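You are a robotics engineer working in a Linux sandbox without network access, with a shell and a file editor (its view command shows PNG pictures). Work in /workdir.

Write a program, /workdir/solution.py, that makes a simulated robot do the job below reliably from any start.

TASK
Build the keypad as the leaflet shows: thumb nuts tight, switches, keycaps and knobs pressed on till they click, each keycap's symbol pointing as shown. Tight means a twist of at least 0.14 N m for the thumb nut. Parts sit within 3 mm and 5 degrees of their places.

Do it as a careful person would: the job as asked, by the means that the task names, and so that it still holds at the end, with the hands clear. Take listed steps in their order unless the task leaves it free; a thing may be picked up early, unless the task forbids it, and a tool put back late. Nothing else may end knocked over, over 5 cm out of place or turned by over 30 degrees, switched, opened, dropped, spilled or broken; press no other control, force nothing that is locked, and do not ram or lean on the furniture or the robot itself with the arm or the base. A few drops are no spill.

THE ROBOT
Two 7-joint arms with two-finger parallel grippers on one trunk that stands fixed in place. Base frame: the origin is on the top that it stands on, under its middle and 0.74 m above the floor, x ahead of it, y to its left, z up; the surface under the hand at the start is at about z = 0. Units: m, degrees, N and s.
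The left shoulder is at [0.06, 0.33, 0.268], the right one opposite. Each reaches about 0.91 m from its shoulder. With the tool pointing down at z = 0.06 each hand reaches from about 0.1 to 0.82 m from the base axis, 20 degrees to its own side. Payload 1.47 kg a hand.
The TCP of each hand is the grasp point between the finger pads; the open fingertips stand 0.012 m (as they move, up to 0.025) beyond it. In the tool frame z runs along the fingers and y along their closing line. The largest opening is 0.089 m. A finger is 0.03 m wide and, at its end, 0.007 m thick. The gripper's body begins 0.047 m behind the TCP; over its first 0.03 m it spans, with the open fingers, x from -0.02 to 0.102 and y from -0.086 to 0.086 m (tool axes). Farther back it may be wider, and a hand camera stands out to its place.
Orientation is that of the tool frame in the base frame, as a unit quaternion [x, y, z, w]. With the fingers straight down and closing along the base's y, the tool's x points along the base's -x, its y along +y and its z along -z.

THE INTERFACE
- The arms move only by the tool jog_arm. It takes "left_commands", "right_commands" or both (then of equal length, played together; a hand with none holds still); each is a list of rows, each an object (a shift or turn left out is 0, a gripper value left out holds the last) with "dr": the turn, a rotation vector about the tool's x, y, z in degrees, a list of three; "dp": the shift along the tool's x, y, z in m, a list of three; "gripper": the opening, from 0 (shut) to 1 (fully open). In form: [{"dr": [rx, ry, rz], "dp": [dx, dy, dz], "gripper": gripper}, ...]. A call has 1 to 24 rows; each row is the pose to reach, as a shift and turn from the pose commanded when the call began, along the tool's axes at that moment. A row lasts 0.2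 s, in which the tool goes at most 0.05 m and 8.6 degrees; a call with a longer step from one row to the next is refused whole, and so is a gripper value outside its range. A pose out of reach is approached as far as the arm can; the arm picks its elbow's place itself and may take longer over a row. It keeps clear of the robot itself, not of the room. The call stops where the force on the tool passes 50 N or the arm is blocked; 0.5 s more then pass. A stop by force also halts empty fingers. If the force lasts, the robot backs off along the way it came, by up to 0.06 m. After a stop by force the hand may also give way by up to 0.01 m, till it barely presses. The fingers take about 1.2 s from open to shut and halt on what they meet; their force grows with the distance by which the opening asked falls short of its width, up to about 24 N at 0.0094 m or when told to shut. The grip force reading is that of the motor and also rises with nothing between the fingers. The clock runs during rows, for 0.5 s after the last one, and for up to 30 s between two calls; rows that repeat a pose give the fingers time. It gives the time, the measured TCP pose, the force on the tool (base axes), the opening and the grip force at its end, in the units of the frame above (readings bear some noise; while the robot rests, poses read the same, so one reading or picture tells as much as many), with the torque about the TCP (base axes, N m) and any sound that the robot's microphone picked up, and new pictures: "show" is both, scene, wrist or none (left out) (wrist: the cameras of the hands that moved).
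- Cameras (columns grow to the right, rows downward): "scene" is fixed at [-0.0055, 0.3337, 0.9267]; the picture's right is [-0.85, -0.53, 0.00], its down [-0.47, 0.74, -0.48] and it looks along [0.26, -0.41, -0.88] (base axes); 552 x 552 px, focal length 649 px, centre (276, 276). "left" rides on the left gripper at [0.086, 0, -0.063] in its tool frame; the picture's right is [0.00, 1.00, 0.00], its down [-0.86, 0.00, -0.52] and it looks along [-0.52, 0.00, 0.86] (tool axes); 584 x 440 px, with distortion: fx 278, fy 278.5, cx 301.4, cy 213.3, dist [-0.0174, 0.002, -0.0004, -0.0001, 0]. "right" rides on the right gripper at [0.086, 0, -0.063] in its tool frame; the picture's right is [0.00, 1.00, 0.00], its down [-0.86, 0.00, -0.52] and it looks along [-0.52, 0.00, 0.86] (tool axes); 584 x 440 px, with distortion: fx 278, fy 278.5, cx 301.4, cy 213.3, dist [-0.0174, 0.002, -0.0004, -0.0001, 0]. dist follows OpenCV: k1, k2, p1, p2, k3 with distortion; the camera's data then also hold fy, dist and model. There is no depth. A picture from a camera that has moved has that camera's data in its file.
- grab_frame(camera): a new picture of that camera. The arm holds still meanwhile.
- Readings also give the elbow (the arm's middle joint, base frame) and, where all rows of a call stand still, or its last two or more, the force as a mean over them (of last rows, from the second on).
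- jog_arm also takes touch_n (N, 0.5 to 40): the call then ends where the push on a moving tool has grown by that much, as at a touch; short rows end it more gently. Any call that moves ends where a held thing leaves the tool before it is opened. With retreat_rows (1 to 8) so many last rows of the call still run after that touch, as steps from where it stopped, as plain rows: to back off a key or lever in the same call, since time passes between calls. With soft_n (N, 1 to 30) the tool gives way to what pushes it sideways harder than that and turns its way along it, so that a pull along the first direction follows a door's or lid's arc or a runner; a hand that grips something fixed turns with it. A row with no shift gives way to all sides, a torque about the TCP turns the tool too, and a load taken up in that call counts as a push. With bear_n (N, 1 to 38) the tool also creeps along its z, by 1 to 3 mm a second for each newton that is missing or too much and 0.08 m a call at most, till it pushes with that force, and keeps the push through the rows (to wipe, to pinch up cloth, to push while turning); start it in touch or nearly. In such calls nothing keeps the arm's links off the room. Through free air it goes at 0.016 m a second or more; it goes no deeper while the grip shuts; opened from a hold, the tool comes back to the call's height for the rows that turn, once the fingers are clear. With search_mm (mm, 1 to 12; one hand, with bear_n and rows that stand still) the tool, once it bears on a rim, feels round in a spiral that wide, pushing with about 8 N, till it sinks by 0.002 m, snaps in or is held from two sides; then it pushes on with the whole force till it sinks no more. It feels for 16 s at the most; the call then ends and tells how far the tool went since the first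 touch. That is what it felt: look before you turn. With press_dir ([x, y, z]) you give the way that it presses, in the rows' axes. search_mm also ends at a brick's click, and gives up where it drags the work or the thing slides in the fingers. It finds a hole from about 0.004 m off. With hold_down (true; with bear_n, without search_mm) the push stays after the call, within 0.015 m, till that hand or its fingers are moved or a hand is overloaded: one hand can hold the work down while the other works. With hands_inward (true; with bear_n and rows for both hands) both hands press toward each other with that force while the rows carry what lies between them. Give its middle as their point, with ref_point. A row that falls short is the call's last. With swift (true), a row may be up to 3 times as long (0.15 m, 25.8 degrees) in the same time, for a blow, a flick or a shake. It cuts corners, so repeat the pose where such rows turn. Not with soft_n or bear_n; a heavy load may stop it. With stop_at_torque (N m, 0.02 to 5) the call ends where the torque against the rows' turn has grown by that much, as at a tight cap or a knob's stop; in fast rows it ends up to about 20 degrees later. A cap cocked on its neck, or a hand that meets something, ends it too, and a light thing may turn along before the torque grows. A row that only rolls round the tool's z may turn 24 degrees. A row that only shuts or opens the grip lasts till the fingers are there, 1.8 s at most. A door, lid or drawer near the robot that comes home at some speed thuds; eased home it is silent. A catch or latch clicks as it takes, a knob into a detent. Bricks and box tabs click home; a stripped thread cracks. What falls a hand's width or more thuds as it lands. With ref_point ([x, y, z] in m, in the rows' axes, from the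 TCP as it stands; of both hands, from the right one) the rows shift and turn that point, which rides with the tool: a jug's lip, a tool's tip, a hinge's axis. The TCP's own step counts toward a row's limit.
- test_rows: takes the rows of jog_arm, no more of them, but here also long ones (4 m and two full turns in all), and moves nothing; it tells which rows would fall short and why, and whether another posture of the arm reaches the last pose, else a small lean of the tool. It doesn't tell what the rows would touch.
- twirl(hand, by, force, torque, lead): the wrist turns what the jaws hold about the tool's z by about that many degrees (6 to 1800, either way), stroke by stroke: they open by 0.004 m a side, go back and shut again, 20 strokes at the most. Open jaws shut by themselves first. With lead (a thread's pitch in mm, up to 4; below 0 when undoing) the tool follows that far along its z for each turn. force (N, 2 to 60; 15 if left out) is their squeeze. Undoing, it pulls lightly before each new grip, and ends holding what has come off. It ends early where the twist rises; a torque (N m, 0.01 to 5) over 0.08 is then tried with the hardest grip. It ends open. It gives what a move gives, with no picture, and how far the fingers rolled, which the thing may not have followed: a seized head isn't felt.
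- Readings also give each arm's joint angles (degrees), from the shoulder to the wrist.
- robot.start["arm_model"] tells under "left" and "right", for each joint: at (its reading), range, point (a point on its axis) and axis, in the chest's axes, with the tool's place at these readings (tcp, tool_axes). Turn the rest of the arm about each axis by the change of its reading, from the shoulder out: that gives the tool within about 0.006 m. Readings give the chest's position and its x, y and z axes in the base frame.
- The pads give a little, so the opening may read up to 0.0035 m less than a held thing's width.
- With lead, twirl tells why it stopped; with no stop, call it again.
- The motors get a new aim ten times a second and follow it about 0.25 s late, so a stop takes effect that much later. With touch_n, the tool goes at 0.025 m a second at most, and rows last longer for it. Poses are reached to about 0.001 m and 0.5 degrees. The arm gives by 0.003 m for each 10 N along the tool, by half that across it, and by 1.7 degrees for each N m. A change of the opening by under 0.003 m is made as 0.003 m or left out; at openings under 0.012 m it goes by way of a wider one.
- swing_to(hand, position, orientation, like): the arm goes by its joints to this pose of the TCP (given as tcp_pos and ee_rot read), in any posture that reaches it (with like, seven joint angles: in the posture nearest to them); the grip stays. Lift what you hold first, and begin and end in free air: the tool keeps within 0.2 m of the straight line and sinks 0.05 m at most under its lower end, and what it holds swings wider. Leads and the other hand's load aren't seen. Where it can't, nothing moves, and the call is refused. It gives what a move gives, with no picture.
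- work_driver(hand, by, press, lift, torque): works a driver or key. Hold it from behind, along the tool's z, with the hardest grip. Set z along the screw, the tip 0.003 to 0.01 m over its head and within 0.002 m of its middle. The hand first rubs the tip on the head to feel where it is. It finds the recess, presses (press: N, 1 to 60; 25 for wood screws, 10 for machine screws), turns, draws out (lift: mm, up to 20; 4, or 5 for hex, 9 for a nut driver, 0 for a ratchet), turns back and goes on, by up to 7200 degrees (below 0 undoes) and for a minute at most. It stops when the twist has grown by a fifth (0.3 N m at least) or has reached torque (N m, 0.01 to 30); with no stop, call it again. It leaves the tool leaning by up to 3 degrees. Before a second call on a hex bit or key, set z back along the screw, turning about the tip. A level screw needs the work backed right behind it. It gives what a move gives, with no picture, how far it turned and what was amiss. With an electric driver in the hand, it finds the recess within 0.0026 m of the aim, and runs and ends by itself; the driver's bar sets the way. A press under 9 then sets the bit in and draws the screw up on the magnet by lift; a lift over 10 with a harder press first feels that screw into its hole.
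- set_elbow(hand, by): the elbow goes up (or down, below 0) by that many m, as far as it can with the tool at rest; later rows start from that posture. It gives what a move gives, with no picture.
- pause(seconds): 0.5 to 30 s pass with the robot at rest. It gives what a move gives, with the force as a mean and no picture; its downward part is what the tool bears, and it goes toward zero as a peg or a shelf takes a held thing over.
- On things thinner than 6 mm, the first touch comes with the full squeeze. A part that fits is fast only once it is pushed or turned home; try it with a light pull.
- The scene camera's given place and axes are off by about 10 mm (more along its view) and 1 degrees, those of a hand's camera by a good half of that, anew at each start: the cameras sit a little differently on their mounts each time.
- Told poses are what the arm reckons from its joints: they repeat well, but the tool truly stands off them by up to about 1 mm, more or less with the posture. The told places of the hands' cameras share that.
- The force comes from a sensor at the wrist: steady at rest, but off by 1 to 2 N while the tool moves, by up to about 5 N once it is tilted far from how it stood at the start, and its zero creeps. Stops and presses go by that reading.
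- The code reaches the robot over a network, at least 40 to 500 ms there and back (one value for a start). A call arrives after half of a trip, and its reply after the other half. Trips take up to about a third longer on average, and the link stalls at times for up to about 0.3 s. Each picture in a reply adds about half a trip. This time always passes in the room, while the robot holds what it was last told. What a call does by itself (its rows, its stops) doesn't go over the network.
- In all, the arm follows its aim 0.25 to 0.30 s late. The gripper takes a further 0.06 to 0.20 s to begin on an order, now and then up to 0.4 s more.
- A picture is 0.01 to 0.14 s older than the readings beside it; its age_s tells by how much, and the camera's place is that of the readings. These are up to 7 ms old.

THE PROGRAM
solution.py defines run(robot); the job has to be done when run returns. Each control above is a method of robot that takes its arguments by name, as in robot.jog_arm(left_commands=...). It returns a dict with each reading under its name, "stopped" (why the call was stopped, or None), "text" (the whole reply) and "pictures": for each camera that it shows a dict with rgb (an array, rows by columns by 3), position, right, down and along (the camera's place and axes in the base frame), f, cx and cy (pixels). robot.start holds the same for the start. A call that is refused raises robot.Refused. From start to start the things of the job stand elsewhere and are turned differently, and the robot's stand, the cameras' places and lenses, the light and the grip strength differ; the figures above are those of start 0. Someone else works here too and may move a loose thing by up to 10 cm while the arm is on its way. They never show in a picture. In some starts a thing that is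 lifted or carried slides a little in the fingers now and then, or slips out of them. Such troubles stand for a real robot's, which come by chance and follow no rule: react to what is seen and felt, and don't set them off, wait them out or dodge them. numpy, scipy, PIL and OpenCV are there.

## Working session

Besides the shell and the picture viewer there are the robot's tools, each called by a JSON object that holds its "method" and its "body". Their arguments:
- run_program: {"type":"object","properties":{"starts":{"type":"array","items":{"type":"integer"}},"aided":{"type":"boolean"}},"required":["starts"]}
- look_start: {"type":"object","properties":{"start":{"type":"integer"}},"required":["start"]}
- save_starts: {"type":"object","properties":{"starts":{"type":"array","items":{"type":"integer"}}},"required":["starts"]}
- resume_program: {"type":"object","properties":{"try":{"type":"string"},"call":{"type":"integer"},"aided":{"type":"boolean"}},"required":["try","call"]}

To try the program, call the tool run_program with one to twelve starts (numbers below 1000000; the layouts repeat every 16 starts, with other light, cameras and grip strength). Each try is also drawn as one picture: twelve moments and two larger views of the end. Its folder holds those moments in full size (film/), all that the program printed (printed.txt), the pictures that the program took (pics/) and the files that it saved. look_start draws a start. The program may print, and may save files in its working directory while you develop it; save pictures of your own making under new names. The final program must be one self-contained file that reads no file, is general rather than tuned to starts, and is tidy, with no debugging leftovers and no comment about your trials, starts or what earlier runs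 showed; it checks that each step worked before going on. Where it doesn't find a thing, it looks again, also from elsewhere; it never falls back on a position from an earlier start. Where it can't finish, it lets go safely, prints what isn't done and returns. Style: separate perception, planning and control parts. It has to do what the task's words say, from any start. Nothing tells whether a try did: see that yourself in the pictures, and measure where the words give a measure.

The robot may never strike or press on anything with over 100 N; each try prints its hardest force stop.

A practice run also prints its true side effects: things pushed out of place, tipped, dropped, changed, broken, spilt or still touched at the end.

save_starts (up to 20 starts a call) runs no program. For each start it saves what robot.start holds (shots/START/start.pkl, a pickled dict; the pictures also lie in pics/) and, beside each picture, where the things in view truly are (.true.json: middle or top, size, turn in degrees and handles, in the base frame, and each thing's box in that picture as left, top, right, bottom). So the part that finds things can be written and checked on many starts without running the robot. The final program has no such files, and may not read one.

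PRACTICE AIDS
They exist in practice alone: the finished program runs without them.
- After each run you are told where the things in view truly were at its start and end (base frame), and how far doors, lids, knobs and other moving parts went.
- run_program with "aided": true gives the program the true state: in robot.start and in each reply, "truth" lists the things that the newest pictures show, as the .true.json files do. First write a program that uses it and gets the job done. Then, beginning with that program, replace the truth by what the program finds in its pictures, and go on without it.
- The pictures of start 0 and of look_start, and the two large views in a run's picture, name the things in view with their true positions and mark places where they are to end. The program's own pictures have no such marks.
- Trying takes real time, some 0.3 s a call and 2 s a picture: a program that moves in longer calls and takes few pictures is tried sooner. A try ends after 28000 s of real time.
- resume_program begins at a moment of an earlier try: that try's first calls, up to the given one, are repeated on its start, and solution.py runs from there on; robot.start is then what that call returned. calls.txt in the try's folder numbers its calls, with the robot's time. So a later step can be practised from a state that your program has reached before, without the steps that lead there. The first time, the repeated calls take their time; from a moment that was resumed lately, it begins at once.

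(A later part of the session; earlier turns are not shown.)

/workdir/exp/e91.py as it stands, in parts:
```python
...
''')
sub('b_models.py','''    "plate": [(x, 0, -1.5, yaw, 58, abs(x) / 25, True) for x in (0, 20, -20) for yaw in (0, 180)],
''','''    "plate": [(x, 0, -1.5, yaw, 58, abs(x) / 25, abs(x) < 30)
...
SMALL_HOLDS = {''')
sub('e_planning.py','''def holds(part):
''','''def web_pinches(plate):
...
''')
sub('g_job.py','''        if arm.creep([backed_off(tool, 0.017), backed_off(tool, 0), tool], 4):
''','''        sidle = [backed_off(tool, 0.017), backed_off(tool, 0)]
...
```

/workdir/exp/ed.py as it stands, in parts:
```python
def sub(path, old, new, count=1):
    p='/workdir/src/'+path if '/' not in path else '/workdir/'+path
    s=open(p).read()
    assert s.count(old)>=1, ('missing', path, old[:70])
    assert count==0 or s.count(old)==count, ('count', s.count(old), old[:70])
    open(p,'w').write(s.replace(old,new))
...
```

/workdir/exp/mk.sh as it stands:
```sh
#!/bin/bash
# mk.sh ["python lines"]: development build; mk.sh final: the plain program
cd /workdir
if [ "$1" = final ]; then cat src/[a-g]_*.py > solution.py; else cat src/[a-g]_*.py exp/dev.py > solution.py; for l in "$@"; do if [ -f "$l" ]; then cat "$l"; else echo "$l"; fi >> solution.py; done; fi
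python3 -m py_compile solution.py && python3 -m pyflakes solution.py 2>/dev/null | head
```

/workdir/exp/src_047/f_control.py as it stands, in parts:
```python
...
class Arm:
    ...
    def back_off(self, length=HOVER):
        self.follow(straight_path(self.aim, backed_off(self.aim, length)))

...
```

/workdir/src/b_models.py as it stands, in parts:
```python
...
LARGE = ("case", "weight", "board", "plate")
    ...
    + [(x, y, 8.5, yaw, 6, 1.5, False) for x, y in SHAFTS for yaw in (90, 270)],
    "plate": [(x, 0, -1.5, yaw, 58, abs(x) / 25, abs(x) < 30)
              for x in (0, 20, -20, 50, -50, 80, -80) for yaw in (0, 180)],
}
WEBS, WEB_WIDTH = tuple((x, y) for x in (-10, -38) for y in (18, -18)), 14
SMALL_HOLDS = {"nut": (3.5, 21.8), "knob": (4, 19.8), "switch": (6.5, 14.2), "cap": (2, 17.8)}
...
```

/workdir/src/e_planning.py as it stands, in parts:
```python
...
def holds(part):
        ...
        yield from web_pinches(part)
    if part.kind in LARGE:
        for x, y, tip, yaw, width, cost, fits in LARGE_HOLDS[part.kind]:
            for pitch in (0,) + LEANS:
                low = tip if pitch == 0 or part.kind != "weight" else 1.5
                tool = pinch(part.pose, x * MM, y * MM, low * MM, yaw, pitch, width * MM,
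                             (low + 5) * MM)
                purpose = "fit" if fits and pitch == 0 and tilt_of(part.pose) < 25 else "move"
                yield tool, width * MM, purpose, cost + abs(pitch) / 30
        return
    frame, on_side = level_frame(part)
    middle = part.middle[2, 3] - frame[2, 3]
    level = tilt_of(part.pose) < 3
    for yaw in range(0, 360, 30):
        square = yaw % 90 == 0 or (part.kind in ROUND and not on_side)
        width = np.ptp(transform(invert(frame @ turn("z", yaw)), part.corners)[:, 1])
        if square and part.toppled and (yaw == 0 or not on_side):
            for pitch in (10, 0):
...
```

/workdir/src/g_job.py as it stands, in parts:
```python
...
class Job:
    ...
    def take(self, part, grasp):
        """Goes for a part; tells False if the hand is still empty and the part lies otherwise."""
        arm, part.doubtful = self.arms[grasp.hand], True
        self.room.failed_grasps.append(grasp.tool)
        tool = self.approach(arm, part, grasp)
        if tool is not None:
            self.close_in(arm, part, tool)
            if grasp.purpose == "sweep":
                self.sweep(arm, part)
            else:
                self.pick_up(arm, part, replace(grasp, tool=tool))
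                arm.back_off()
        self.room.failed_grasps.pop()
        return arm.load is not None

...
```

```bash
cd /workdir && awk '/CHOOSE plate \[ 241.09/{f=1} f&&n<14{print; n++}' runs/052_start74/log.txt | cut -c1-260; echo; awk '/CHOOSE plate \[282.03/{f=1} f&&n<12{print; n++}' runs/052_start65/log.txt | cut -c1-260; echo;  awk '/CHOOSE plate \[262.79/{f=1} f&&n<12{print; n++}' runs/052_start67/log.txt | cut -c1-260; echo;  awk '/CHOOSE plate \[ 411.25/{f=1} f&&n<22{print; n++}' runs/052_start74/log.txt | cut -c1-260; echo; awk '/CHOOSE plate \[333.61/{f=1} f&&n<10{print; n++}' runs/052_start73/log.txt | cut -c1-260
```

```text
[241 397s v62] CHOOSE plate [ 241.09 -183.06    0.39  -87.89] right move cost 8.8 head -88 wrist 252 tilt 58 open 72 spin 0 span 0.199
[243 400s v62]    jog_a r {} z 52.1 F [1.1, 0.1, 2.1] w 71.5  ['head pan, tilt: [-14.4, 64.9]']
[244 400s v63]   closer plate True sup 0.97 d [ 0.27  0.46 -0.26  0.    0.   -0.15] z 0.1 col 0.89 true d[-0.56  0.32  0.36] yaw -88.0 tilt 0
[245 402s v63]    jog_a r {} z 52.3 F [1.1, 0.2, 2.3] w 71.5  ['head pan, tilt: [-14.4, 64.9]']
[246 405s v63]    jog_a r {'touch_n': 5} z 33.8 F [1.2, 0.0, 2.2] w 71.5  ['head pan, tilt: [-14.4, 64.9]']
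[247 405s v64]   closer plate True sup 0.97 d [ 0.1  -0.14  0.11  0.    0.    0.03] z 0.2 col 0.89 true d[-0.43  0.42  0.25] yaw -88.0 tilt 0
[248 408s v64]    jog_a r {'touch_n': 4} z 23.3 F [1.3, 0.1, 2.2] w 71.5  ['head pan, tilt: [-14.4, 64.9]']
[249 410s v64]    jog_a r {} z 24.2 F [3.2, 0.3, 6.2] w 58.0  ['head pan, tilt: [-14.4, 64.9]']
[250 410s v65]   inhand plate rest sup 0.98 d(tool) [-0.05 -1.07  0.17] [ 0.73 -0.17 -0.55] true d[-0.16  0.23  0.1 ] yaw -87.0 tilt 0
[251 412s v65]    jog_a r {} z 51.6 F [1.1, -0.1, 1.5] w 58.0 part [106.02 -62.83  27.49  -0.09  -0.22   1.86] ['head pan, tilt: [-14.4, 64.9]']
[252 412s v65]   short right row 23: the arm would meet the robot's body; short by 0.046 m and 18.0 deg
[253 412s v65]   short right row 22: the arm would meet the other arm; short by 0.043 m and 18.0 degree
[254 412s v65]   short right row 21: the arm would meet the other arm; short by 0.012 m and 4.0 degrees
[255 412s v65]   short right row 23: the arm would meet the other arm; short by 0.031 m and 11.0 degree

[366 573s v95] CHOOSE plate [282.03  -3.11  -0.48 -91.04] right move cost 10.6 head -91 wrist 207 tilt 24 open 72 spin 0 span 0.493
[369 576s v96]   closer plate True sup 0.95 d [ 0.12  0.8   0.5  -0.    0.   -0.18] z 0.0 col 1.00 true d[-0.83  0.24  0.48] yaw -91.0 tilt 0
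[371 580s v96]    jog_a r {'touch_n': 5} z 42.5 F [-0.4, 0.2, 0.9] w 71.6  []
[372 580s v97]   closer plate True sup 0.95 d [-0.01  0.02  0.2   0.    0.    0.05] z 0.2 col 0.98 true d[-0.85  0.23  0.28] yaw -91.0 tilt 0
[373 583s v97]    jog_a r {'touch_n': 4} z 25.2 F [-0.6, 0.2, 0.5] w 71.6  []
[375 585s v98]   inhand plate rest sup 0.94 d(tool) [-0.54  0.82 -0.79] [-0.16 -0.26 -0.42] true d[-0.13  0.27 -0.14] yaw -91.0 tilt 0
[378 591s v98]    jog_a r {} z 75.7 F [-0.3, -0.2, 0.7] w 14.4 part [-87.   -40.49  50.66   0.05  -0.39  18.34] ['stopped in row 4 (right hand): the held thing left the tool']
[378 591s v98] SETBACK the plate slipped out of the fingers
[430 650s v114]   track True sup 0.62 d [ 0.02  0.46 -0.09  0.04] z 0.0
[430 650s v114]   inspect plate none
[430 650s v114] SURVEY 5 cpu 25 views 16 mem 407 case [349.13 -56.02   0.01 -89.72] missing {} odd []
[433 679s v114]    swing l {} z 220.5 F [-0.6, 0.5, 0.0] w 88.8  []

[540 886s v139] CHOOSE plate [262.79 -59.07   0.21 -79.76] right move cost 10.0 head 10 wrist 314 tilt 40 open 20 spin 0 span 0.398
[545 901s v140]   closer plate True sup 0.99 d [ 0.27  0.32 -0.03  0.    0.   -0.06] z 0.2 col 0.87 true d[-0.15  0.29  0.32] yaw -80.0 tilt 0
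[547 906s v140]    jog_a r {'touch_n': 5} z 42.6 F [-0.4, -0.4, -0.3] w 20.0  []
[548 906s v141]   closer plate True sup 0.97 d [ 0.01 -0.25  0.04  0.   -0.   -0.  ] z 0.2 col 0.87 true d[0.1  0.34 0.28] yaw -80.0 tilt 0
[549 909s v141]    jog_a r {'touch_n': 4} z 29.0 F [-1.0, -0.4, 0.3] w 20.0  ['stopped in row 9 (right hand): touch']
[552 912s v142]   inhand plate rest sup 0.99 d(tool) [ 0.2   0.01 -0.32] [-0.05 -0.31  0.03] true d[ 0.15  0.1  -0.04] yaw -80.0 tilt 0
[553 913s v142]    jog_a r {} z 72.4 F [-0.6, -0.6, -0.3] w 0.0 part [-13.06 -23.46  42.56   0.28   0.2    2.43] ['stopped in row 2 (right hand): the held thing left the tool']
[553 913s v142] SETBACK the plate slipped out of the fingers
[605 976s v158]   track False sup 0.12 d [0. 0. 0. 0.] z 0.3
[605 976s v158]   track True sup 0.71 d [ 0.68 15.54  0.39 -1.8 ] z 0.7
[605 976s v158]   inspect plate none
[605 976s v158] SURVEY 7 cpu 25 views 16 mem 462 case [343.49 -60.47   0.7  -84.09] missing {'knob': 1} odd []

[422 669s v113] CHOOSE plate [ 411.25 -131.56   22.34  -84.55] right move cost 4.9 head -84 wrist 247 tilt 14 open 72 spin 0 span 0.385
[424 673s v113]    jog_a r {} z 95.0 F [1.2, 0.1, -0.7] w 71.5  ['head pan, tilt: [-14.4, 64.9]']
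[425 673s v114]   closer plate True sup 0.95 d [ 0.92  1.24 -0.48 -0.06 -0.3   0.04] z 21.6 col 0.89 true d[ 0.23  0.35 -0.01] yaw -84.0 tilt 14
[426 674s v114]    jog_a r {} z 93.7 F [1.1, 0.4, -0.5] w 71.5  ['head pan, tilt: [-14.4, 64.9]']
[427 678s v114]    jog_a r {'touch_n': 5} z 60.2 F [1.2, 0.0, -0.5] w 71.5  ['head pan, tilt: [-14.4, 64.9]']
[428 678s v115]   closer plate True sup 0.94 d [-0.19  0.24 -0.23  0.33  0.1   0.  ] z 21.3 col 0.89 true d[0.08 0.14 0.26] yaw -84.0 tilt 14
[429 681s v115]    jog_a r {'touch_n': 4} z 41.4 F [1.2, -0.4, 1.7] w 71.5  ['head pan, tilt: [-14.4, 64.9]']
[430 683s v115]    jog_a r {} z 44.8 F [6.0, 0.3, 6.3] w 0.0  ['head pan, tilt: [-14.4, 64.9]']
[431 684s v115]    jog_a r {} z 45.8 F [0.9, 0.2, 1.8] w 12.0  ['head pan, tilt: [-14.4, 64.9]']
[431 684s v115] SETBACK the fingers didn't close on the plate
[432 686s v115]    jog_a r {} z 79.1 F [1.4, -0.1, -0.5] w 12.0  ['head pan, tilt: [-14.4, 64.9]']
[434 688s v115]    jog_a r {} z 240.0 F [0.7, 0.5, -0.4] w 12.0  ['head pan, tilt: [-14.4, 64.9]']
[435 691s v115]    jog_a r {} z 239.3 F [0.6, 0.2, -0.4] w 88.9  ['head pan, tilt: [-14.4, 64.9]']
[438 694s v116]    jog_a r {} z 239.8 F [0.3, -0.3, -0.5] w 88.9  ['head pan, tilt: [-14.4, 64.9]']
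[441 697s v117]    jog_a r {} z 240.1 F [0.8, 0.4, -0.3] w 88.9  ['head pan, tilt: [-14.4, 64.9]']
[444 701s v118]    jog_a r {} z 239.5 F [1.1, 0.3, -0.1] w 88.9  ['head pan, tilt: [-14.4, 64.9]']
[447 704s v119]    jog_a r {} z 260.0 F [0.8, 0.0, 0.3] w 88.9  ['head pan, tilt: [-14.4, 64.9]']
[450 707s v120]    jog_a r {} z 259.2 F [0.6, 0.2, -0.5] w 88.9  ['head pan, tilt: [-14.4, 64.9]']
[453 709s v121]    jog_a r {} z 239.6 F [0.5, 0.7, -0.5] w 88.9  ['head pan, tilt: [-14.4, 64.9]']
[456 713s v122]    jog_a r {} z 238.9 F [0.7, 0.4, -0.3] w 88.9  ['head pan, tilt: [-14.4, 64.9]']
[459 718s v123]    jog_a r {} z 298.9 F [0.8, -0.1, -1.3] w 88.9  ['head pan, tilt: [-14.4, 64.9]']
[461 720s v123]    jog_a l {} z 239.5 F [0.1, -0.1, 0.3] w 88.9  ['head pan, tilt: [-14.4, 64.9]']

[285 483s v74] CHOOSE plate [333.61 164.49  20.08 -96.14] left move cost 4.5 head -96 wrist 294 tilt 13 open 72 spin 0 span 0.300
[289 492s v75]   closer plate True sup 0.90 d [-0.99  0.21  0.13 -0.26 -0.05  0.05] z 20.1 col 0.89 true d[-0.29 -0.45 -0.6 ] yaw -96.0 tilt 13
[291 497s v75]    jog_a l {'touch_n': 5} z 59.1 F [-1.3, 0.3, 0.4] w 71.6  []
[292 497s v76]   closer plate True sup 0.83 d [ 0.08 -0.13  0.11 -0.17 -0.05 -0.14] z 20.3 col 0.89 true d[-0.19 -0.38 -0.74] yaw -96.0 tilt 13
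[293 500s v76]    jog_a l {'touch_n': 4} z 40.2 F [-0.8, 0.5, -0.1] w 71.6  []
[295 504s v76] SETBACK the fingers didn't close on the plate
[347 567s v92]   track True sup 0.39 d [ 0.23 -0.32 -0.4  -0.09] z -0.3
[347 567s v92]   inspect plate none
[347 567s v92] SURVEY 4 cpu 20 views 16 mem 422 case [283.83 160.47  -0.27 -96.49] missing {'nut': 1} odd [('plate', array([327.84, 163.71,  19.07,   1.59,  11.76, -88.83]))]
[351 594s v92] CHOOSE plate [327.84 163.71  19.07 -88.83] left move cost 4.9 head 92 wrist 123 tilt 12 open 72 spin 0 span 0.293
```

```bash
cd /workdir/exp && cat > e92.py <<'E'
from ed import *
sub('b_models.py','''    "plate": [(x, 0, -1.5, yaw, 58, abs(x) / 25, abs(x) < 30)
              for x in (0, 20, -20, 50, -50, 80, -80) for yaw in (0, 180)],
''','''    "plate": [(x, 0, -1.5, yaw, 58, abs(x) / 25, abs(x) < 30)
              for x in (0, 20, -20, 50, -50, 80, -80) for yaw in (0, 180)]
    + [(x, 0, -5, yaw, 58, abs(x) / 25 - 1, False) for x in (0, 25, -25) for yaw in (0, 180)],
''')
sub('e_planning.py','''purpose, cost + abs(pitch) / 30
        return''','''purpose, cost + abs(pitch) * (1 + abs(x) / 20) / 30
        return''')
sub('g_job.py','''                arm.back_off()
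''','''                (arm.rise if part.kind in LARGE else arm.back_off)()
''')
E
python3 e92.py; cd ..; exp/mk.sh ATTEMPTS=4 exp/x_fall.py "FALLS=4" "FALL_SITE=lambda seed:BOARD_SITE"
```

```text
(no output)
```

{"method": "run_program", "body": {"starts": [64,69,70,75,78], "aided": true}}

```text
start 64: the program ran to its end; ended at 874 s after 613 calls; force stops 0; side effects: none; picture: runs/053_start64/film.png
truly, at the start (base frame, m): keypad case middle [0.28, -0.07, 0.017], turned -84.0 degrees; brass weight middle [0.102, 0.217, 0.005], turned -28.0 degrees; circuit board middle [0.422, -0.161, 0.027], turned 80.0 degrees; switch plate middle [0.44, -0.163, 0.016], turned -89.0 degrees; thumb nut middle [0.362, -0.013, 0.007], turned 139.0 degrees; thumb nut middle [0.197, -0.23, 0.007], turned 1.0 degrees; key switch middle [0.369, 0.049, 0.008], turned -96.0 degrees; key switch middle [0.151, -0.056, 0.008], turned 3.0 degrees; key switch middle [0.375, 0.257, 0.008], turned -97.0 degrees; key switch middle [0.196, -0.059, 0.008], turned -4.0 degrees; key switch middle [0.207, 0.239, 0.008], turned -131.0 degrees; key switch middle [0.232, 0.101, 0.008], turned 145.0 degrees; red keycap middle [0.374, -0.082, 0.006], turned 68.0 degrees; green keycap middle [0.104, -0.261, 0.006], turned 126.0 degrees; yellow keycap middle [0.286, -0.209, 0.006], turned 85.0 degrees; white keycap middle [0.369, -0.3, 0.006], turned 14.0 degrees
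truly, at the end (base frame, m): keypad case middle [0.28, -0.07, 0.017], turned -84.0 degrees; brass weight middle [0.28, -0.07, 0.015], turned -83.0 degrees; circuit board middle [0.28, -0.07, 0.03], turned -84.0 degrees; switch plate middle [0.44, -0.163, 0.016], turned -89.0 degrees; thumb nut middle [0.362, -0.013, 0.007], turned 140.0 degrees; thumb nut middle [0.197, -0.23, 0.007], turned 1.0 degrees; key switch middle [0.369, 0.049, 0.008], turned -96.0 degrees; key switch middle [0.151, -0.056, 0.008], turned 3.0 degrees; key switch middle [0.375, 0.257, 0.008], turned -97.0 degrees; key switch middle [0.197, -0.059, 0.008], turned -4.0 degrees; key switch middle [0.207, 0.239, 0.008], turned -131.0 degrees; key switch middle [0.232, 0.101, 0.008], turned 145.0 degrees; red keycap middle [0.375, -0.082, 0.006], turned 68.0 degrees; green keycap middle [0.104, -0.261, 0.006], turned 126.0 degrees; yellow keycap middle [0.286, -0.209, 0.006], turned 85.0 degrees; white keycap middle [0.369, -0.3, 0.006], turned 14.0 degrees
Trying again, as the weight slipped out of the fingers.
Trying again, as the board slipped out of the fingers.
The keypad is built.

start 69: the program ran to its end; ended at 1084 s after 683 calls; force stops 0; side effects: none; picture: runs/053_start69/film.png
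truly, at the start (base frame, m): keypad case middle [0.14, 0.106, 0.017], turned 63.0 degrees; brass weight middle [0.265, 0.214, 0.005], turned -115.0 degrees; circuit board middle [0.426, 0.238, 0.02], turned 120.0 degrees; switch plate middle [0.436, -0.105, 0.016], turned -90.0 degrees; thumb nut middle [0.362, -0.095, 0.007], turned 59.0 degrees; thumb nut middle [0.243, 0.031, 0.007], turned -14.0 degrees; key switch middle [0.155, 0.327, 0.008], turned -94.0 degrees; key switch middle [0.36, 0.0, 0.008], turned 89.0 degrees; key switch middle [0.127, -0.047, 0.008], turned 89.0 degrees; key switch middle [0.338, -0.204, 0.008], turned -65.0 degrees; key switch middle [0.28, 0.338, 0.008], turned 5.0 degrees; key switch middle [0.292, 0.041, 0.008], turned -13.0 degrees; red keycap middle [0.449, -0.254, 0.006], turned 115.0 degrees; green keycap middle [0.275, -0.16, 0.006], turned -128.0 degrees; yellow keycap middle [0.432, -0.322, 0.006], turned 28.0 degrees; white keycap middle [0.231, -0.116, 0.006], turned 84.0 degrees
truly, at the end (base frame, m): keypad case middle [0.215, 0.11, 0.017], turned 1.0 degrees; brass weight middle [0.216, 0.109, 0.015], turned -180.0 degrees; circuit board middle [0.215, 0.11, 0.03], turned 1.0 degrees; switch plate middle [0.436, -0.105, 0.016], turned -90.0 degrees; thumb nut middle [0.362, -0.095, 0.007], turned 59.0 degrees; thumb nut middle [0.244, 0.029, 0.007], turned -14.0 degrees; key switch middle [0.36, 0.0, 0.008], turned 89.0 degrees; key switch middle [0.127, -0.047, 0.008], turned 89.0 degrees; key switch middle [0.338, -0.204, 0.008], turned -65.0 degrees; key switch middle [0.28, 0.338, 0.008], turned 5.0 degrees; key switch middle [0.292, 0.041, 0.008], turned -13.0 degrees; red keycap middle [0.449,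 -0.254, 0.006], turned 115.0 degrees; green keycap middle [0.275, -0.16, 0.006], turned -128.0 degrees; yellow keycap middle [0.432, -0.322, 0.006], turned 28.0 degrees; white keycap middle [0.231, -0.116, 0.006], turned 84.0 degrees; blue keycap middle [0.321, -0.258, 0.006], turned -5.0 degrees
Trying again, as the board slipped out of the fingers.
Trying again, as the board slipped out of the fingers.
The keypad is built.

start 70: the program ran to its end; ended at 923 s after 576 calls; force stops 0; side effects: none; picture: runs/053_start70/film.png
truly, at the start (base frame, m): keypad case middle [0.283, 0.049, 0.017], turned -91.0 degrees; brass weight middle [0.152, 0.232, 0.005], turned -37.0 degrees; circuit board middle [0.483, 0.017, 0.019], turned 92.0 degrees; switch plate middle [0.432, -0.034, 0.016], turned -88.0 degrees; thumb nut middle [0.307, -0.135, 0.007], turned 171.0 degrees; thumb nut middle [0.36, -0.192, 0.007], turned -100.0 degrees; key switch middle [0.361, 0.3, 0.008], turned 11.0 degrees; key switch middle [0.278, 0.214, 0.008], turned -175.0 degrees; key switch middle [0.36, 0.202, 0.008], turned 40.0 degrees; key switch middle [0.23, 0.332, 0.008], turned 18.0 degrees; key switch middle [0.182, 0.17, 0.008], turned 137.0 degrees; key switch middle [0.161, 0.311, 0.008], turned -129.0 degrees; red keycap middle [0.129, -0.12, 0.006], turned -110.0 degrees; green keycap middle [0.122, 0.061, 0.006], turned 85.0 degrees; yellow keycap middle [0.216, -0.012, 0.006], turned -79.0 degrees; white keycap middle [0.148, -0.035, 0.006], turned -110.0 degrees
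truly, at the end (base frame, m): keypad case middle [0.283, 0.049, 0.017], turned -91.0 degrees; circuit board middle [0.283, 0.05, 0.03], turned -91.0 degrees; switch plate middle [0.432, -0.034, 0.016], turned -88.0 degrees; thumb nut middle [0.307, -0.135, 0.006], turned 171.0 degrees; thumb nut middle [0.36, -0.192, 0.007], turned -100.0 degrees; key switch middle [0.361, 0.3, 0.008], turned 11.0 degrees; key switch middle [0.291, 0.247, 0.008], turned -133.0 degrees; key switch middle [0.23, 0.332, 0.008], turned 18.0 degrees; key switch middle [0.161, 0.311, 0.008], turned -129.0 degrees; yellow keycap middle [0.196, -0.011, 0.006], turned -82.0 degrees; white keycap middle [0.148, -0.035, 0.006], turned -110.0 degrees; purple keycap middle [0.24, -0.249, 0.006], turned 13.0 degrees; dial knob middle [0.153, -0.22, 0.008], turned -103.0 degrees; teal block middle [0.362, -0.464, 0.043], turned -90.0 degrees; orange block middle [0.296, -0.464, 0.03], turned -90.0 degrees; green face cloth middle [0.328, 0.503, 0.02], its own corners [[0.301, 0.396, 0.017], [0.345, 0.461, 0.001], [0.259, 0.586, 0.001], [0.302, 0.481, 0.021]], 24% lying open
The keypad is built.

start 75: the program ran to its end; ended at 1044 s after 615 calls; force stops 0; side effects: none; picture: runs/053_start75/film.png
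truly, at the start (base frame, m): keypad case middle [0.315, -0.074, 0.017], turned -89.0 degrees; brass weight middle [0.379, 0.177, 0.005], turned -90.0 degrees; circuit board middle [0.385, 0.201, 0.019], turned -7.0 degrees; switch plate middle [0.435, -0.155, 0.016], turned -90.0 degrees; thumb nut middle [0.427, -0.294, 0.007], turned 57.0 degrees; thumb nut middle [0.23, -0.213, 0.007], turned 17.0 degrees; key switch middle [0.368, 0.089, 0.008], turned -14.0 degrees; key switch middle [0.249, 0.247, 0.008], turned 84.0 degrees; key switch middle [0.212, 0.224, 0.008], turned 177.0 degrees; key switch middle [0.321, -0.199, 0.008], turned 107.0 degrees; key switch middle [0.104, -0.02, 0.008], turned -54.0 degrees; key switch middle [0.31, 0.099, 0.008], turned 5.0 degrees; red keycap middle [0.36, -0.299, 0.006], turned 38.0 degrees; green keycap middle [0.163, -0.314, 0.006], turned 155.0 degrees; yellow keycap middle [0.495, -0.06, 0.006], turned 101.0 degrees; white keycap middle [0.088, -0.231, 0.006], turned 147.0 degrees
truly, at the end (base frame, m): keypad case middle [0.314, -0.074, 0.017], turned -89.0 degrees; brass weight middle [0.314, -0.074, 0.015], turned -90.0 degrees; circuit board middle [0.314, -0.073, 0.03], turned -89.0 degrees; switch plate middle [0.435, -0.155, 0.016], turned -90.0 degrees; thumb nut middle [0.427, -0.294, 0.007], turned 57.0 degrees; thumb nut middle [0.23, -0.214, 0.007], turned 18.0 degrees; key switch middle [0.368, 0.089, 0.008], turned -14.0 degrees; key switch middle [0.249, 0.247, 0.008], turned 84.0 degrees; key switch middle [0.212, 0.224, 0.008], turned 177.0 degrees; key switch middle [0.321, -0.199, 0.008], turned 107.0 degrees; key switch middle [0.104, -0.02, 0.008], turned -54.0 degrees; key switch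 middle [0.31, 0.099, 0.008], turned 5.0 degrees; red keycap middle [0.36, -0.299, 0.006], turned 38.0 degrees; green keycap middle [0.163, -0.314, 0.006], turned 155.0 degrees; yellow keycap middle [0.495, -0.06, 0.006], turned 101.0 degrees; white keycap middle [0.088, -0.231, 0.006], turned 147.0 degrees
Trying again, as no weight is in sight.
Trying again, as the weight isn't where it was.
The keypad is built.

start 78: the program ran to its end; ended at 1003 s after 565 calls; force stops 0; side effects: none; picture: runs/053_start78/film.png
truly, at the start (base frame, m): keypad case middle [0.245, -0.037, 0.017], turned -91.0 degrees; brass weight middle [0.003, 0.092, 0.005], turned -146.0 degrees; circuit board middle [0.356, 0.092, 0.014], turned -11.0 degrees; switch plate middle [0.38, -0.116, 0.016], turned -101.0 degrees; thumb nut middle [0.262, 0.175, 0.007], turned 117.0 degrees; thumb nut middle [0.17, -0.066, 0.007], turned -151.0 degrees; key switch middle [0.171, 0.011, 0.008], turned -163.0 degrees; key switch middle [0.129, -0.061, 0.008], turned 132.0 degrees; key switch middle [0.15, 0.083, 0.008], turned -82.0 degrees; key switch middle [0.301, 0.342, 0.008], turned 132.0 degrees; key switch middle [0.105, 0.106, 0.008], turned 64.0 degrees; key switch middle [0.218, 0.139, 0.008], turned -79.0 degrees; red keycap middle [0.174, -0.185, 0.006], turned -10.0 degrees; yellow keycap middle [0.073, -0.049, 0.006], turned -126.0 degrees; white keycap middle [0.316, -0.127, 0.006], turned -165.0 degrees; blue keycap middle [0.101, -0.115, 0.006], turned -160.0 degrees
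truly, at the end (base frame, m): keypad case middle [0.245, -0.037, 0.017], turned -91.0 degrees; circuit board middle [0.245, -0.037, 0.03], turned -90.0 degrees; switch plate middle [0.468, -0.274, 0.002], turned -120.0 degrees; thumb nut middle [0.262, 0.175, 0.007], turned 117.0 degrees; thumb nut middle [0.17, -0.066, 0.007], turned -151.0 degrees; key switch middle [0.171, 0.011, 0.008], turned -163.0 degrees; key switch middle [0.129, -0.061, 0.008], turned 132.0 degrees; key switch middle [0.15, 0.083, 0.008], turned -82.0 degrees; key switch middle [0.301, 0.342, 0.008], turned 132.0 degrees; key switch middle [0.105, 0.106, 0.008], turned 64.0 degrees; key switch middle [0.218, 0.139, 0.008], turned -79.0 degrees; red keycap middle [0.227, -0.175, 0.006], turned -7.0 degrees; green keycap middle [0.158, -0.287, 0.006], turned -174.0 degrees; yellow keycap middle [0.073, -0.049, 0.006], turned -126.0 degrees; white keycap middle [0.287, -0.127, 0.006], turned 110.0 degrees; blue keycap middle [0.101, -0.115, 0.006], turned -160.0 degrees
The keypad is built.
```

```bash
cd /workdir; for s in 75 78; do echo == $s; grep -h "DROPPED\|RECOVERED\|CHOOSE\|SETBACK\|SET DOWN\|WAS ON\|SURVEY" runs/053_start$s/log.txt | sed -e 's/cpu.*case \[/case [/' -e 's/array//g' | cut -c1-190 ; done | head -80; exp/mk.sh ATTEMPTS=4 exp/x_fall.py "FALLS=5" "FALL_SITE=lambda seed:WEIGHT_SITE"
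```

```text
== 75
[52 65s v15] SURVEY 1 case [314.44 -74.25  -0.45 -89.24] missing {'weight': 1, 'knob': 1} odd [('board', ([384.65, 201.51,   7.69,   0.  ,   0.  ,  -7.12])), ('plate', ([ 434.45, -155.31,   
[56 102s v15] CHOOSE board [384.65 201.51   7.69  -7.12] left move cost 4.9 head 173 wrist 193 tilt 0 open 52 spin 0 span 0.316
[71 128s v18] SET DOWN board [179.82 121.45   0.     0.     0.   -45.03] 
[71 128s v18] SETBACK no weight is in sight
[123 190s v34] SURVEY 2 case [314.35 -73.8    0.04 -89.24] missing {'knob': 1} odd [('plate', ([ 434.54, -155.55,   13.38,   -0.  ,   -0.  ,  -90.05]))]
[127 225s v34] CHOOSE weight [378.2  177.3    0.66  90.51] left fit cost 0.6 head 91 wrist 116 tilt 0 open 40 spin 180 span 0.277
[133 235s v36] SETBACK the weight isn't where it was
[185 296s v52] SURVEY 3 case [314.54 -74.22  -0.11 -89.2 ] missing {'switch': 1, 'knob': 1} odd [('plate', ([ 434.72, -155.86,   13.58,   -0.  ,   -0.  ,  -90.08]))]
[189 329s v52] CHOOSE weight [346.27 225.22   0.38  90.58] left fit cost 0.6 head 91 wrist 111 tilt 0 open 40 spin 180 span 0.229
[218 379s v56] CHOOSE board [180.07 120.8   -0.26 -45.1 ] right fit cost 0.4 head -45 wrist 245 tilt 0 open 52 spin 0 span 0.370
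[228 397s v59] RECOVERED board
[233 402s v60] DROPPED board [  1. -44.  50.   0.] [(([  7.36, -51.97,  21.34]), -89.0, 25)]
[285 466s v76] SURVEY 4 case [314.07 -74.05  -0.04 -89.24] missing {'switch': 1, 'knob': 1} odd [('board', ([266.16, -82.05,  11.93,   0.29, -24.67, -89.13])), ('plate', ([ 434.17, -155.51, 
[287 497s v76] CHOOSE board [266.16 -82.05  11.93 -89.13] left move cost 4.6 head 91 wrist 158 tilt 25 open 52 spin 0 span 0.391
[302 525s v79] SET DOWN board [ 192.1    97.52    0.      0.      0.   -135.23] 
[306 531s v79] CHOOSE board [ 192.1    97.52    0.   -135.23] right fit cost 0.5 head -135 wrist 149 tilt 0 open 52 spin 0 span 0.333
[316 549s v82] RECOVERED board
[321 555s v83] DROPPED board [ -9. -30.  50.  -1.] [(([ -4.72, -51.01,  21.04]), -89.0, 25)]
[385 668s v102] SURVEY 5 case [314.17 -73.99  -0.78 -89.22] missing {'knob': 1} odd [('board', ([267.69, -70.64,  13.05,   0.16, -25.84, -89.18])), ('plate', ([ 433.74, -154.99,   14.44,   -
[390 682s v102] CHOOSE board [267.69 -70.64  13.05 -89.18] left move cost 4.5 head 91 wrist 157 tilt 26 open 52 spin 0 span 0.378
[405 706s v105] SET DOWN board [ 192.46   97.78    0.      0.      0.   -135.09] 
[409 712s v105] CHOOSE board [ 192.46   97.78    0.   -135.09] right fit cost 0.5 head -135 wrist 149 tilt 0 open 52 spin 0 span 0.334
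[421 732s v108] RECOVERED board
[426 737s v109] DROPPED board [ 28. -48.  61.  -4.] [(([ 35.16, -62.65,  19.78]), -86.0, 21)]
[478 799s v125] SURVEY 6 case [313.9  -74.01   0.23 -89.06] missing {'switch': 1, 'knob': 1} odd [('board', ([ 255.47, -110.37,   10.21,    1.45,  -20.6 ,  -85.93])), ('plate', ([ 433.79, -1
[480 823s v125] CHOOSE board [ 255.47 -110.37   10.21  -85.93] left move cost 4.7 head 94 wrist 163 tilt 21 open 52 spin 0 span 0.425
[495 850s v128] SET DOWN board [180.75 122.07   0.     0.     0.   -45.17] 
[499 856s v128] CHOOSE board [180.75 122.07   0.   -45.17] right fit cost 0.4 head -45 wrist 245 tilt 0 open 52 spin 0 span 0.372
[511 875s v131] RECOVERED board
[516 881s v132] DROPPED board [-2. 21. 50. -4.] [(([ 1.01, 62.1 , 17.77]), -89.0, 18)]
[571 952s v148] SURVEY 7 case [313.91 -73.71   0.57 -89.13] missing {'switch': 1, 'knob': 1} odd [('board', ([371.86, -74.46,   9.12,  -0.21,  18.59, -89.12])), ('plate', ([ 434.3 , -155.43,
[575 983s v148] CHOOSE board [371.86 -74.46   9.12 -89.12] right move cost 6.4 head -179 wrist 146 tilt 19 open 20 spin 0 span 0.370
[590 1008s v151] SET DOWN board [192.11  26.49   0.     0.     0.   -74.88] 
[592 1010s v151] CHOOSE board [192.11  26.49   0.   -74.88] right fit cost 0.0 head -75 wrist 220 tilt 0 open 52 spin 0 span 0.270
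== 78
[52 68s v15] SURVEY 1 case [245.23 -36.24   0.54 -90.71] missing {} odd [('board', ([357.07,  92.6 ,   4.58,  -0.04,  -2.24, -10.94])), ('plate', ([ 380.17, -115.14,   13.92,   -0.  ,   -0. 
[54 100s v15] CHOOSE weight [ 3.85 91.52  0.64 33.56] right fit cost 0.5 head -146 wrist 116 tilt 0 open 40 spin 0 span 0.349
[81 151s v19] CHOOSE board [357.07  92.6    4.58 -10.94] right fit cost 0.5 head -11 wrist 298 tilt 2 open 52 spin 0 span 0.454
[92 174s v22] RECOVERED board
[97 180s v23] DROPPED board [  4. -42.  50.   2.] [(([  9.29, -39.  ,  27.77]), -86.0, 12)]
[148 245s v39] SURVEY 2 case [245.81 -36.8    1.68 -90.71] missing {'switch': 1} odd [('board', ([209.06, -45.81,  19.9 ,  -0.52, -11.99, -85.84])), ('plate', ([ 380.04, -115.57,   14.9 ,   
[153 278s v39] CHOOSE board [209.06 -45.81  19.9  -85.84] left move cost 4.5 head 94 wrist 165 tilt 12 open 52 spin 0 span 0.353
[168 309s v42] SET DOWN board [ 348.75  289.67    0.      0.      0.   -134.97] 
[170 311s v42] CHOOSE board [ 348.75  289.67    0.   -134.97] left fit cost 1.4 head -135 wrist 241 tilt 0 open 52 spin 0 span 0.192
[180 329s v45] RECOVERED board
[185 336s v46] DROPPED board [39. -6. 70. 12.] [(([45.27, -5.25, 38.32]), -79.0, 6)]
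[249 452s v65] SURVEY 3 case [245.03 -36.77   0.8  -90.68] missing {} odd [('board', ([240.59, -83.15,  30.94,  -6.01,  -0.98, -79.34])), ('plate', ([ 379.91, -115.54,   13.72,   -0.  ,   -0
[251 459s v65] CHOOSE board [240.59 -83.15  30.94 -79.34] right move cost 4.5 head -79 wrist 233 tilt 6 open 52 spin 0 span 0.227
[266 486s v68] SET DOWN board [ 480.01 -298.4     0.      0.      0.   -135.12] 
[268 489s v68] CHOOSE board [ 480.01 -298.4     0.   -135.12] right fit cost 0.0 head -135 wrist 225 tilt 0 open 52 spin 0 span 0.313
[278 503s v71] RECOVERED board
[283 510s v72] DROPPED board [ -9. -48.  50.   1.] [(([ -4.25, -44.08,  27.2 ]), -88.0, 6)]
[334 578s v88] SURVEY 4 case [245.01 -36.73  -0.4  -90.56] missing {'switch': 1} odd [('board', ([202.43, -32.06,  18.6 ,  -0.2 ,  -6.61, -87.62])), ('plate', ([ 379.76, -115.57,   14.6 ,   
[336 610s v88] CHOOSE board [202.43 -32.06  18.6  -87.62] left move cost 4.5 head 92 wrist 163 tilt 7 open 52 spin 0 span 0.345
[351 640s v91] SET DOWN board [ 360.87  289.27    0.      0.      0.   -135.29] 
[353 642s v91] CHOOSE board [ 360.87  289.27    0.   -135.29] left fit cost 1.4 head -135 wrist 240 tilt 0 open 52 spin 0 span 0.203
[363 661s v94] RECOVERED board
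[368 669s v95] DROPPED board [16. 58. 66.  2.] [(([31.53, 75.3 , 10.4 ]), -82.0, 0)]
[440 784s v117] SURVEY 5 case [245.48 -36.42   0.13 -90.6 ] missing {} odd [('plate', ([ 380.21, -115.62,   14.21,   -0.  ,   -0.  , -100.91]))]
[442 790s v117] CHOOSE plate [ 380.21 -115.62   14.21 -100.91] right move cost 5.0 head -101 wrist 223 tilt 0 open 72 spin 0 span 0.327
[457 819s v120] SET DOWN plate [ 468.33 -273.99    0.      0.      0.   -119.93] 
[520 922s v139] SURVEY 6 case [245.2  -36.74   0.58 -90.54] missing {} odd []
[525 934s v139] CHOOSE board [319.46 -69.25   0.04 -81.8 ] left move cost 5.8 head 98 wrist 157 tilt 12 open 52 spin 0 span 0.391
[540 962s v142] SET DOWN board [ 360.39  290.      0.      0.      0.   -135.04] 
[542 964s v142] CHOOSE board [ 360.39  290.      0.   -135.04] left fit cost 1.4 head -135 wrist 240 tilt 0 open 52 spin 0 span 0.203
```

{"method": "run_program", "body": {"starts": [66,72,77,79], "aided": true}}

```text
start 66: the program ran to its end; ended at 1017 s after 682 calls; force stops 0; side effects: none; picture: runs/054_start66/film.png
truly, at the start (base frame, m): keypad case middle [0.283, -0.03, 0.017], turned -88.0 degrees; brass weight middle [0.391, 0.22, 0.005], turned 35.0 degrees; circuit board middle [0.439, -0.032, 0.023], turned 107.0 degrees; switch plate middle [0.46, -0.198, 0.016], turned -86.0 degrees; thumb nut middle [0.251, -0.272, 0.007], turned 58.0 degrees; thumb nut middle [0.13, -0.222, 0.007], turned -114.0 degrees; key switch middle [0.193, 0.232, 0.008], turned 176.0 degrees; key switch middle [0.126, 0.212, 0.008], turned -13.0 degrees; key switch middle [0.264, 0.314, 0.008], turned 53.0 degrees; key switch middle [0.222, 0.039, 0.008], turned -99.0 degrees; key switch middle [0.125,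 -0.034, 0.008], turned -94.0 degrees; key switch middle [0.344, 0.053, 0.008], turned 179.0 degrees; red keycap middle [0.144, -0.095, 0.006], turned -6.0 degrees; green keycap middle [0.237, -0.323, 0.006], turned 56.0 degrees; yellow keycap middle [0.289, -0.201, 0.006], turned -13.0 degrees; white keycap middle [0.288, -0.338, 0.006], turned -77.0 degrees
truly, at the end (base frame, m): keypad case middle [0.283, -0.031, 0.017], turned -88.0 degrees; brass weight middle [0.284, -0.031, 0.015], turned -88.0 degrees; circuit board middle [0.439, -0.032, 0.023], turned 107.0 degrees; switch plate middle [0.46, -0.198, 0.016], turned -86.0 degrees; thumb nut middle [0.251, -0.272, 0.007], turned 58.0 degrees; thumb nut middle [0.13, -0.222, 0.007], turned -114.0 degrees; key switch middle [0.193, 0.232, 0.008], turned 176.0 degrees; key switch middle [0.126, 0.212, 0.008], turned -13.0 degrees; key switch middle [0.264, 0.314, 0.008], turned 53.0 degrees; key switch middle [0.237, 0.146, 0.008], turned -139.0 degrees; key switch middle [0.125, -0.034, 0.008], turned -94.0 degrees; key switch middle [0.344, 0.053, 0.008], turned 179.0 degrees; red keycap middle [0.144, -0.095, 0.006], turned -6.0 degrees; green keycap middle [0.237, -0.323, 0.006], turned 56.0 degrees; yellow keycap middle [0.289, -0.201, 0.006], turned -13.0 degrees; white keycap middle [0.288, -0.338, 0.006], turned -77.0 degrees
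Trying again, as something is in the way of the hand at the weight.
Trying again, as the fingers didn't close on the weight.
Trying again, as something is in the way of the hand at the weight.
The keypad is built.

start 72: the program ran to its end; ended at 1653 s after 1089 calls; force stops 0; side effects: none; picture: runs/054_start72/film.png
truly, at the start (base frame, m): keypad case middle [0.252, -0.016, 0.017], turned -96.0 degrees; brass weight middle [0.203, 0.194, 0.005], turned -82.0 degrees; circuit board middle [0.435, -0.078, 0.027], turned -90.0 degrees; switch plate middle [0.435, -0.154, 0.016], turned -90.0 degrees; thumb nut middle [0.426, -0.285, 0.007], turned 24.0 degrees; thumb nut middle [0.363, -0.265, 0.007], turned -94.0 degrees; key switch middle [0.27, -0.167, 0.008], turned 120.0 degrees; key switch middle [0.4, 0.197, 0.008], turned -76.0 degrees; key switch middle [0.361, 0.211, 0.008], turned -135.0 degrees; key switch middle [0.183, -0.096, 0.008], turned 25.0 degrees; key switch middle [0.251, 0.304, 0.008], turned -80.0 degrees; key switch middle [0.145, -0.07, 0.008], turned 79.0 degrees; red keycap middle [0.324, -0.183, 0.006], turned -104.0 degrees; green keycap middle [0.275, -0.316, 0.006], turned -119.0 degrees; yellow keycap middle [0.256, -0.228, 0.006], turned -159.0 degrees; white keycap middle [0.113, -0.236, 0.006], turned 153.0 degrees
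truly, at the end (base frame, m): keypad case middle [0.252, -0.016, 0.017], turned -96.0 degrees; brass weight middle [0.251, -0.029, 0.025], turned -153.0 degrees; circuit board middle [0.435, -0.078, 0.027], turned -90.0 degrees; switch plate middle [0.435, -0.154, 0.016], turned -90.0 degrees; thumb nut middle [0.426, -0.285, 0.007], turned 24.0 degrees; thumb nut middle [0.363, -0.265, 0.007], turned -94.0 degrees; key switch middle [0.27, -0.167, 0.008], turned 120.0 degrees; key switch middle [0.4, 0.197, 0.008], turned -76.0 degrees; key switch middle [0.361, 0.211, 0.008], turned -135.0 degrees; key switch middle [0.183, -0.096, 0.008], turned 25.0 degrees; key switch middle [0.251, 0.304, 0.008], turned -80.0 degrees; key switch middle [0.145, -0.07, 0.008], turned 79.0 degrees; red keycap middle [0.324, -0.183, 0.006], turned -104.0 degrees; green keycap middle [0.275, -0.316, 0.006], turned -119.0 degrees; yellow keycap middle [0.256, -0.228, 0.006], turned -159.0 degrees; white keycap middle [0.113, -0.236, 0.006], turned 153.0 degrees
Trying again, as the weight slipped out of the fingers.
Trying again, as the fingers didn't close on the weight.
Trying again, as something is in the way of the fingers at the weight.
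Trying again, as something is in the way of the fingers at the weight.
Trying again, as something is in the way of the fingers at the weight.
Trying again, as the weight isn't where it was.
Trying again, as something is in the way of the fingers at the weight.
Not done: drop, last

start 77: the program ran to its end; ended at 641 s after 412 calls; force stops 0; side effects: none; picture: runs/054_start77/film.png
truly, at the start (base frame, m): keypad case middle [0.245, 0.01, 0.017], turned -90.0 degrees; brass weight middle [0.098, 0.111, 0.005], turned -47.0 degrees; circuit board middle [0.336, 0.095, 0.018], turned 69.0 degrees; switch plate middle [0.386, -0.106, 0.016], turned -90.0 degrees; thumb nut middle [0.282, -0.138, 0.007], turned -29.0 degrees; thumb nut middle [0.157, -0.094, 0.007], turned -163.0 degrees; key switch middle [0.008, 0.089, 0.008], turned -106.0 degrees; key switch middle [0.103, -0.047, 0.008], turned -128.0 degrees; key switch middle [0.265, 0.203, 0.008], turned 69.0 degrees; key switch middle [0.15, 0.182, 0.008], turned -117.0 degrees; key switch middle [0.174, 0.126, 0.008], turned 130.0 degrees; red keycap middle [0.164, 0.055, 0.006], turned -165.0 degrees; green keycap middle [0.122, -0.265, 0.006], turned 29.0 degrees; yellow keycap middle [0.309, 0.028, 0.006], turned -154.0 degrees; white keycap middle [0.47, -0.23, 0.006], turned 26.0 degrees; blue keycap middle [0.263, 0.15, 0.006], turned 55.0 degrees
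truly, at the end (base frame, m): keypad case middle [0.245, 0.01, 0.017], turned -90.0 degrees; brass weight middle [0.295, 0.068, 0.007], turned -97.0 degrees; circuit board middle [0.34, 0.093, 0.018], turned 74.0 degrees; switch plate middle [0.386, -0.106, 0.016], turned -90.0 degrees; thumb nut middle [0.282, -0.138, 0.007], turned -29.0 degrees; thumb nut middle [0.157, -0.094, 0.007], turned -163.0 degrees; key switch middle [0.008, 0.089, 0.008], turned -106.0 degrees; key switch middle [0.103, -0.047, 0.008], turned -128.0 degrees; key switch middle [0.265, 0.203, 0.008], turned 69.0 degrees; key switch middle [0.072, 0.019, 0.008], turned -157.0 degrees; key switch middle [0.15, 0.182, 0.008], turned -117.0 degrees; key switch middle [0.174, 0.126, 0.008], turned 130.0 degrees; red keycap middle [0.164, 0.055, 0.006], turned -165.0 degrees; green keycap middle [0.122, -0.265, 0.006], turned 29.0 degrees; yellow keycap middle [0.353, 0.015, 0.006], turned -153.0 degrees; white keycap middle [0.47, -0.23, 0.006], turned 26.0 degrees
Trying again, as something is in the way of the fingers at the weight.
Trying again, as something is in the way of the fingers at the weight.
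Trying again, as something is in the way of the fingers at the weight.
Trying again, as the fingers didn't close on the weight.
Not done: drop, drop, drop, last

start 79: the program ran to its end; ended at 532 s after 333 calls; force stops 0; side effects: none; picture: runs/054_start79/film.png
truly, at the start (base frame, m): keypad case middle [0.295, 0.06, 0.017], turned -90.0 degrees; brass weight middle [0.295, 0.214, 0.005], turned -88.0 degrees; circuit board middle [0.415, -0.165, 0.018], turned -47.0 degrees; switch plate middle [0.452, -0.037, 0.016], turned -92.0 degrees; thumb nut middle [0.247, -0.123, 0.007], turned -59.0 degrees; thumb nut middle [0.374, 0.12, 0.007], turned -174.0 degrees; key switch middle [0.431, 0.375, 0.008], turned -113.0 degrees; key switch middle [0.377, 0.034, 0.008], turned 178.0 degrees; key switch middle [0.203, 0.109, 0.008], turned 21.0 degrees; key switch middle [0.119, 0.133, 0.008], turned -43.0 degrees; key switch middle [0.201, 0.318, 0.008], turned 11.0 degrees; key switch middle [0.146, 0.264, 0.008], turned -77.0 degrees; red keycap middle [0.238, 0.164, 0.006], turned 11.0 degrees; green keycap middle [0.266, -0.233, 0.006], turned 103.0 degrees; yellow keycap middle [0.302, -0.179, 0.006], turned 48.0 degrees; white keycap middle [0.162, -0.16, 0.006], turned -88.0 degrees
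truly, at the end (base frame, m): keypad case middle [0.295, 0.06, 0.017], turned -90.0 degrees; brass weight middle [0.242, 0.038, 0.005], turned -100.0 degrees; thumb nut middle [0.374, 0.12, 0.007], turned -174.0 degrees; key switch middle [0.431, 0.375, 0.008], turned -113.0 degrees; key switch middle [0.377, 0.034, 0.008], turned 178.0 degrees; key switch middle [0.203, 0.109, 0.008], turned 21.0 degrees; key switch middle [0.119, 0.133, 0.008], turned -43.0 degrees; key switch middle [0.201, 0.318, 0.008], turned 11.0 degrees; key switch middle [0.146, 0.264, 0.008], turned -77.0 degrees; red keycap middle [0.238, 0.164, 0.006], turned 11.0 degrees; dial knob middle [0.224, -0.011, 0.008], turned 42.0 degrees; dial knob middle [0.167, -0.072, 0.008], turned -84.0 degrees; teal block middle [0.362, -0.464, 0.043], turned -90.0 degrees; orange block middle [0.296, -0.464, 0.03], turned -90.0 degrees; green face cloth middle [0.329, 0.503, 0.02], its own corners [[0.301, 0.396, 0.017], [0.345, 0.461, 0.001], [0.259, 0.586, 0.001], [0.302, 0.481, 0.021]], 24% lying open; teal block middle [0.362, -0.397, 0.043], turned -90.0 degrees
Trying again, as something is in the way of the fingers at the weight.
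Trying again, as something is in the way of the fingers at the weight.
Trying again, as something is in the way of the fingers at the weight.
Trying again, as something is in the way of the fingers at the weight.
Not done: drop, drop, drop, drop, last
```

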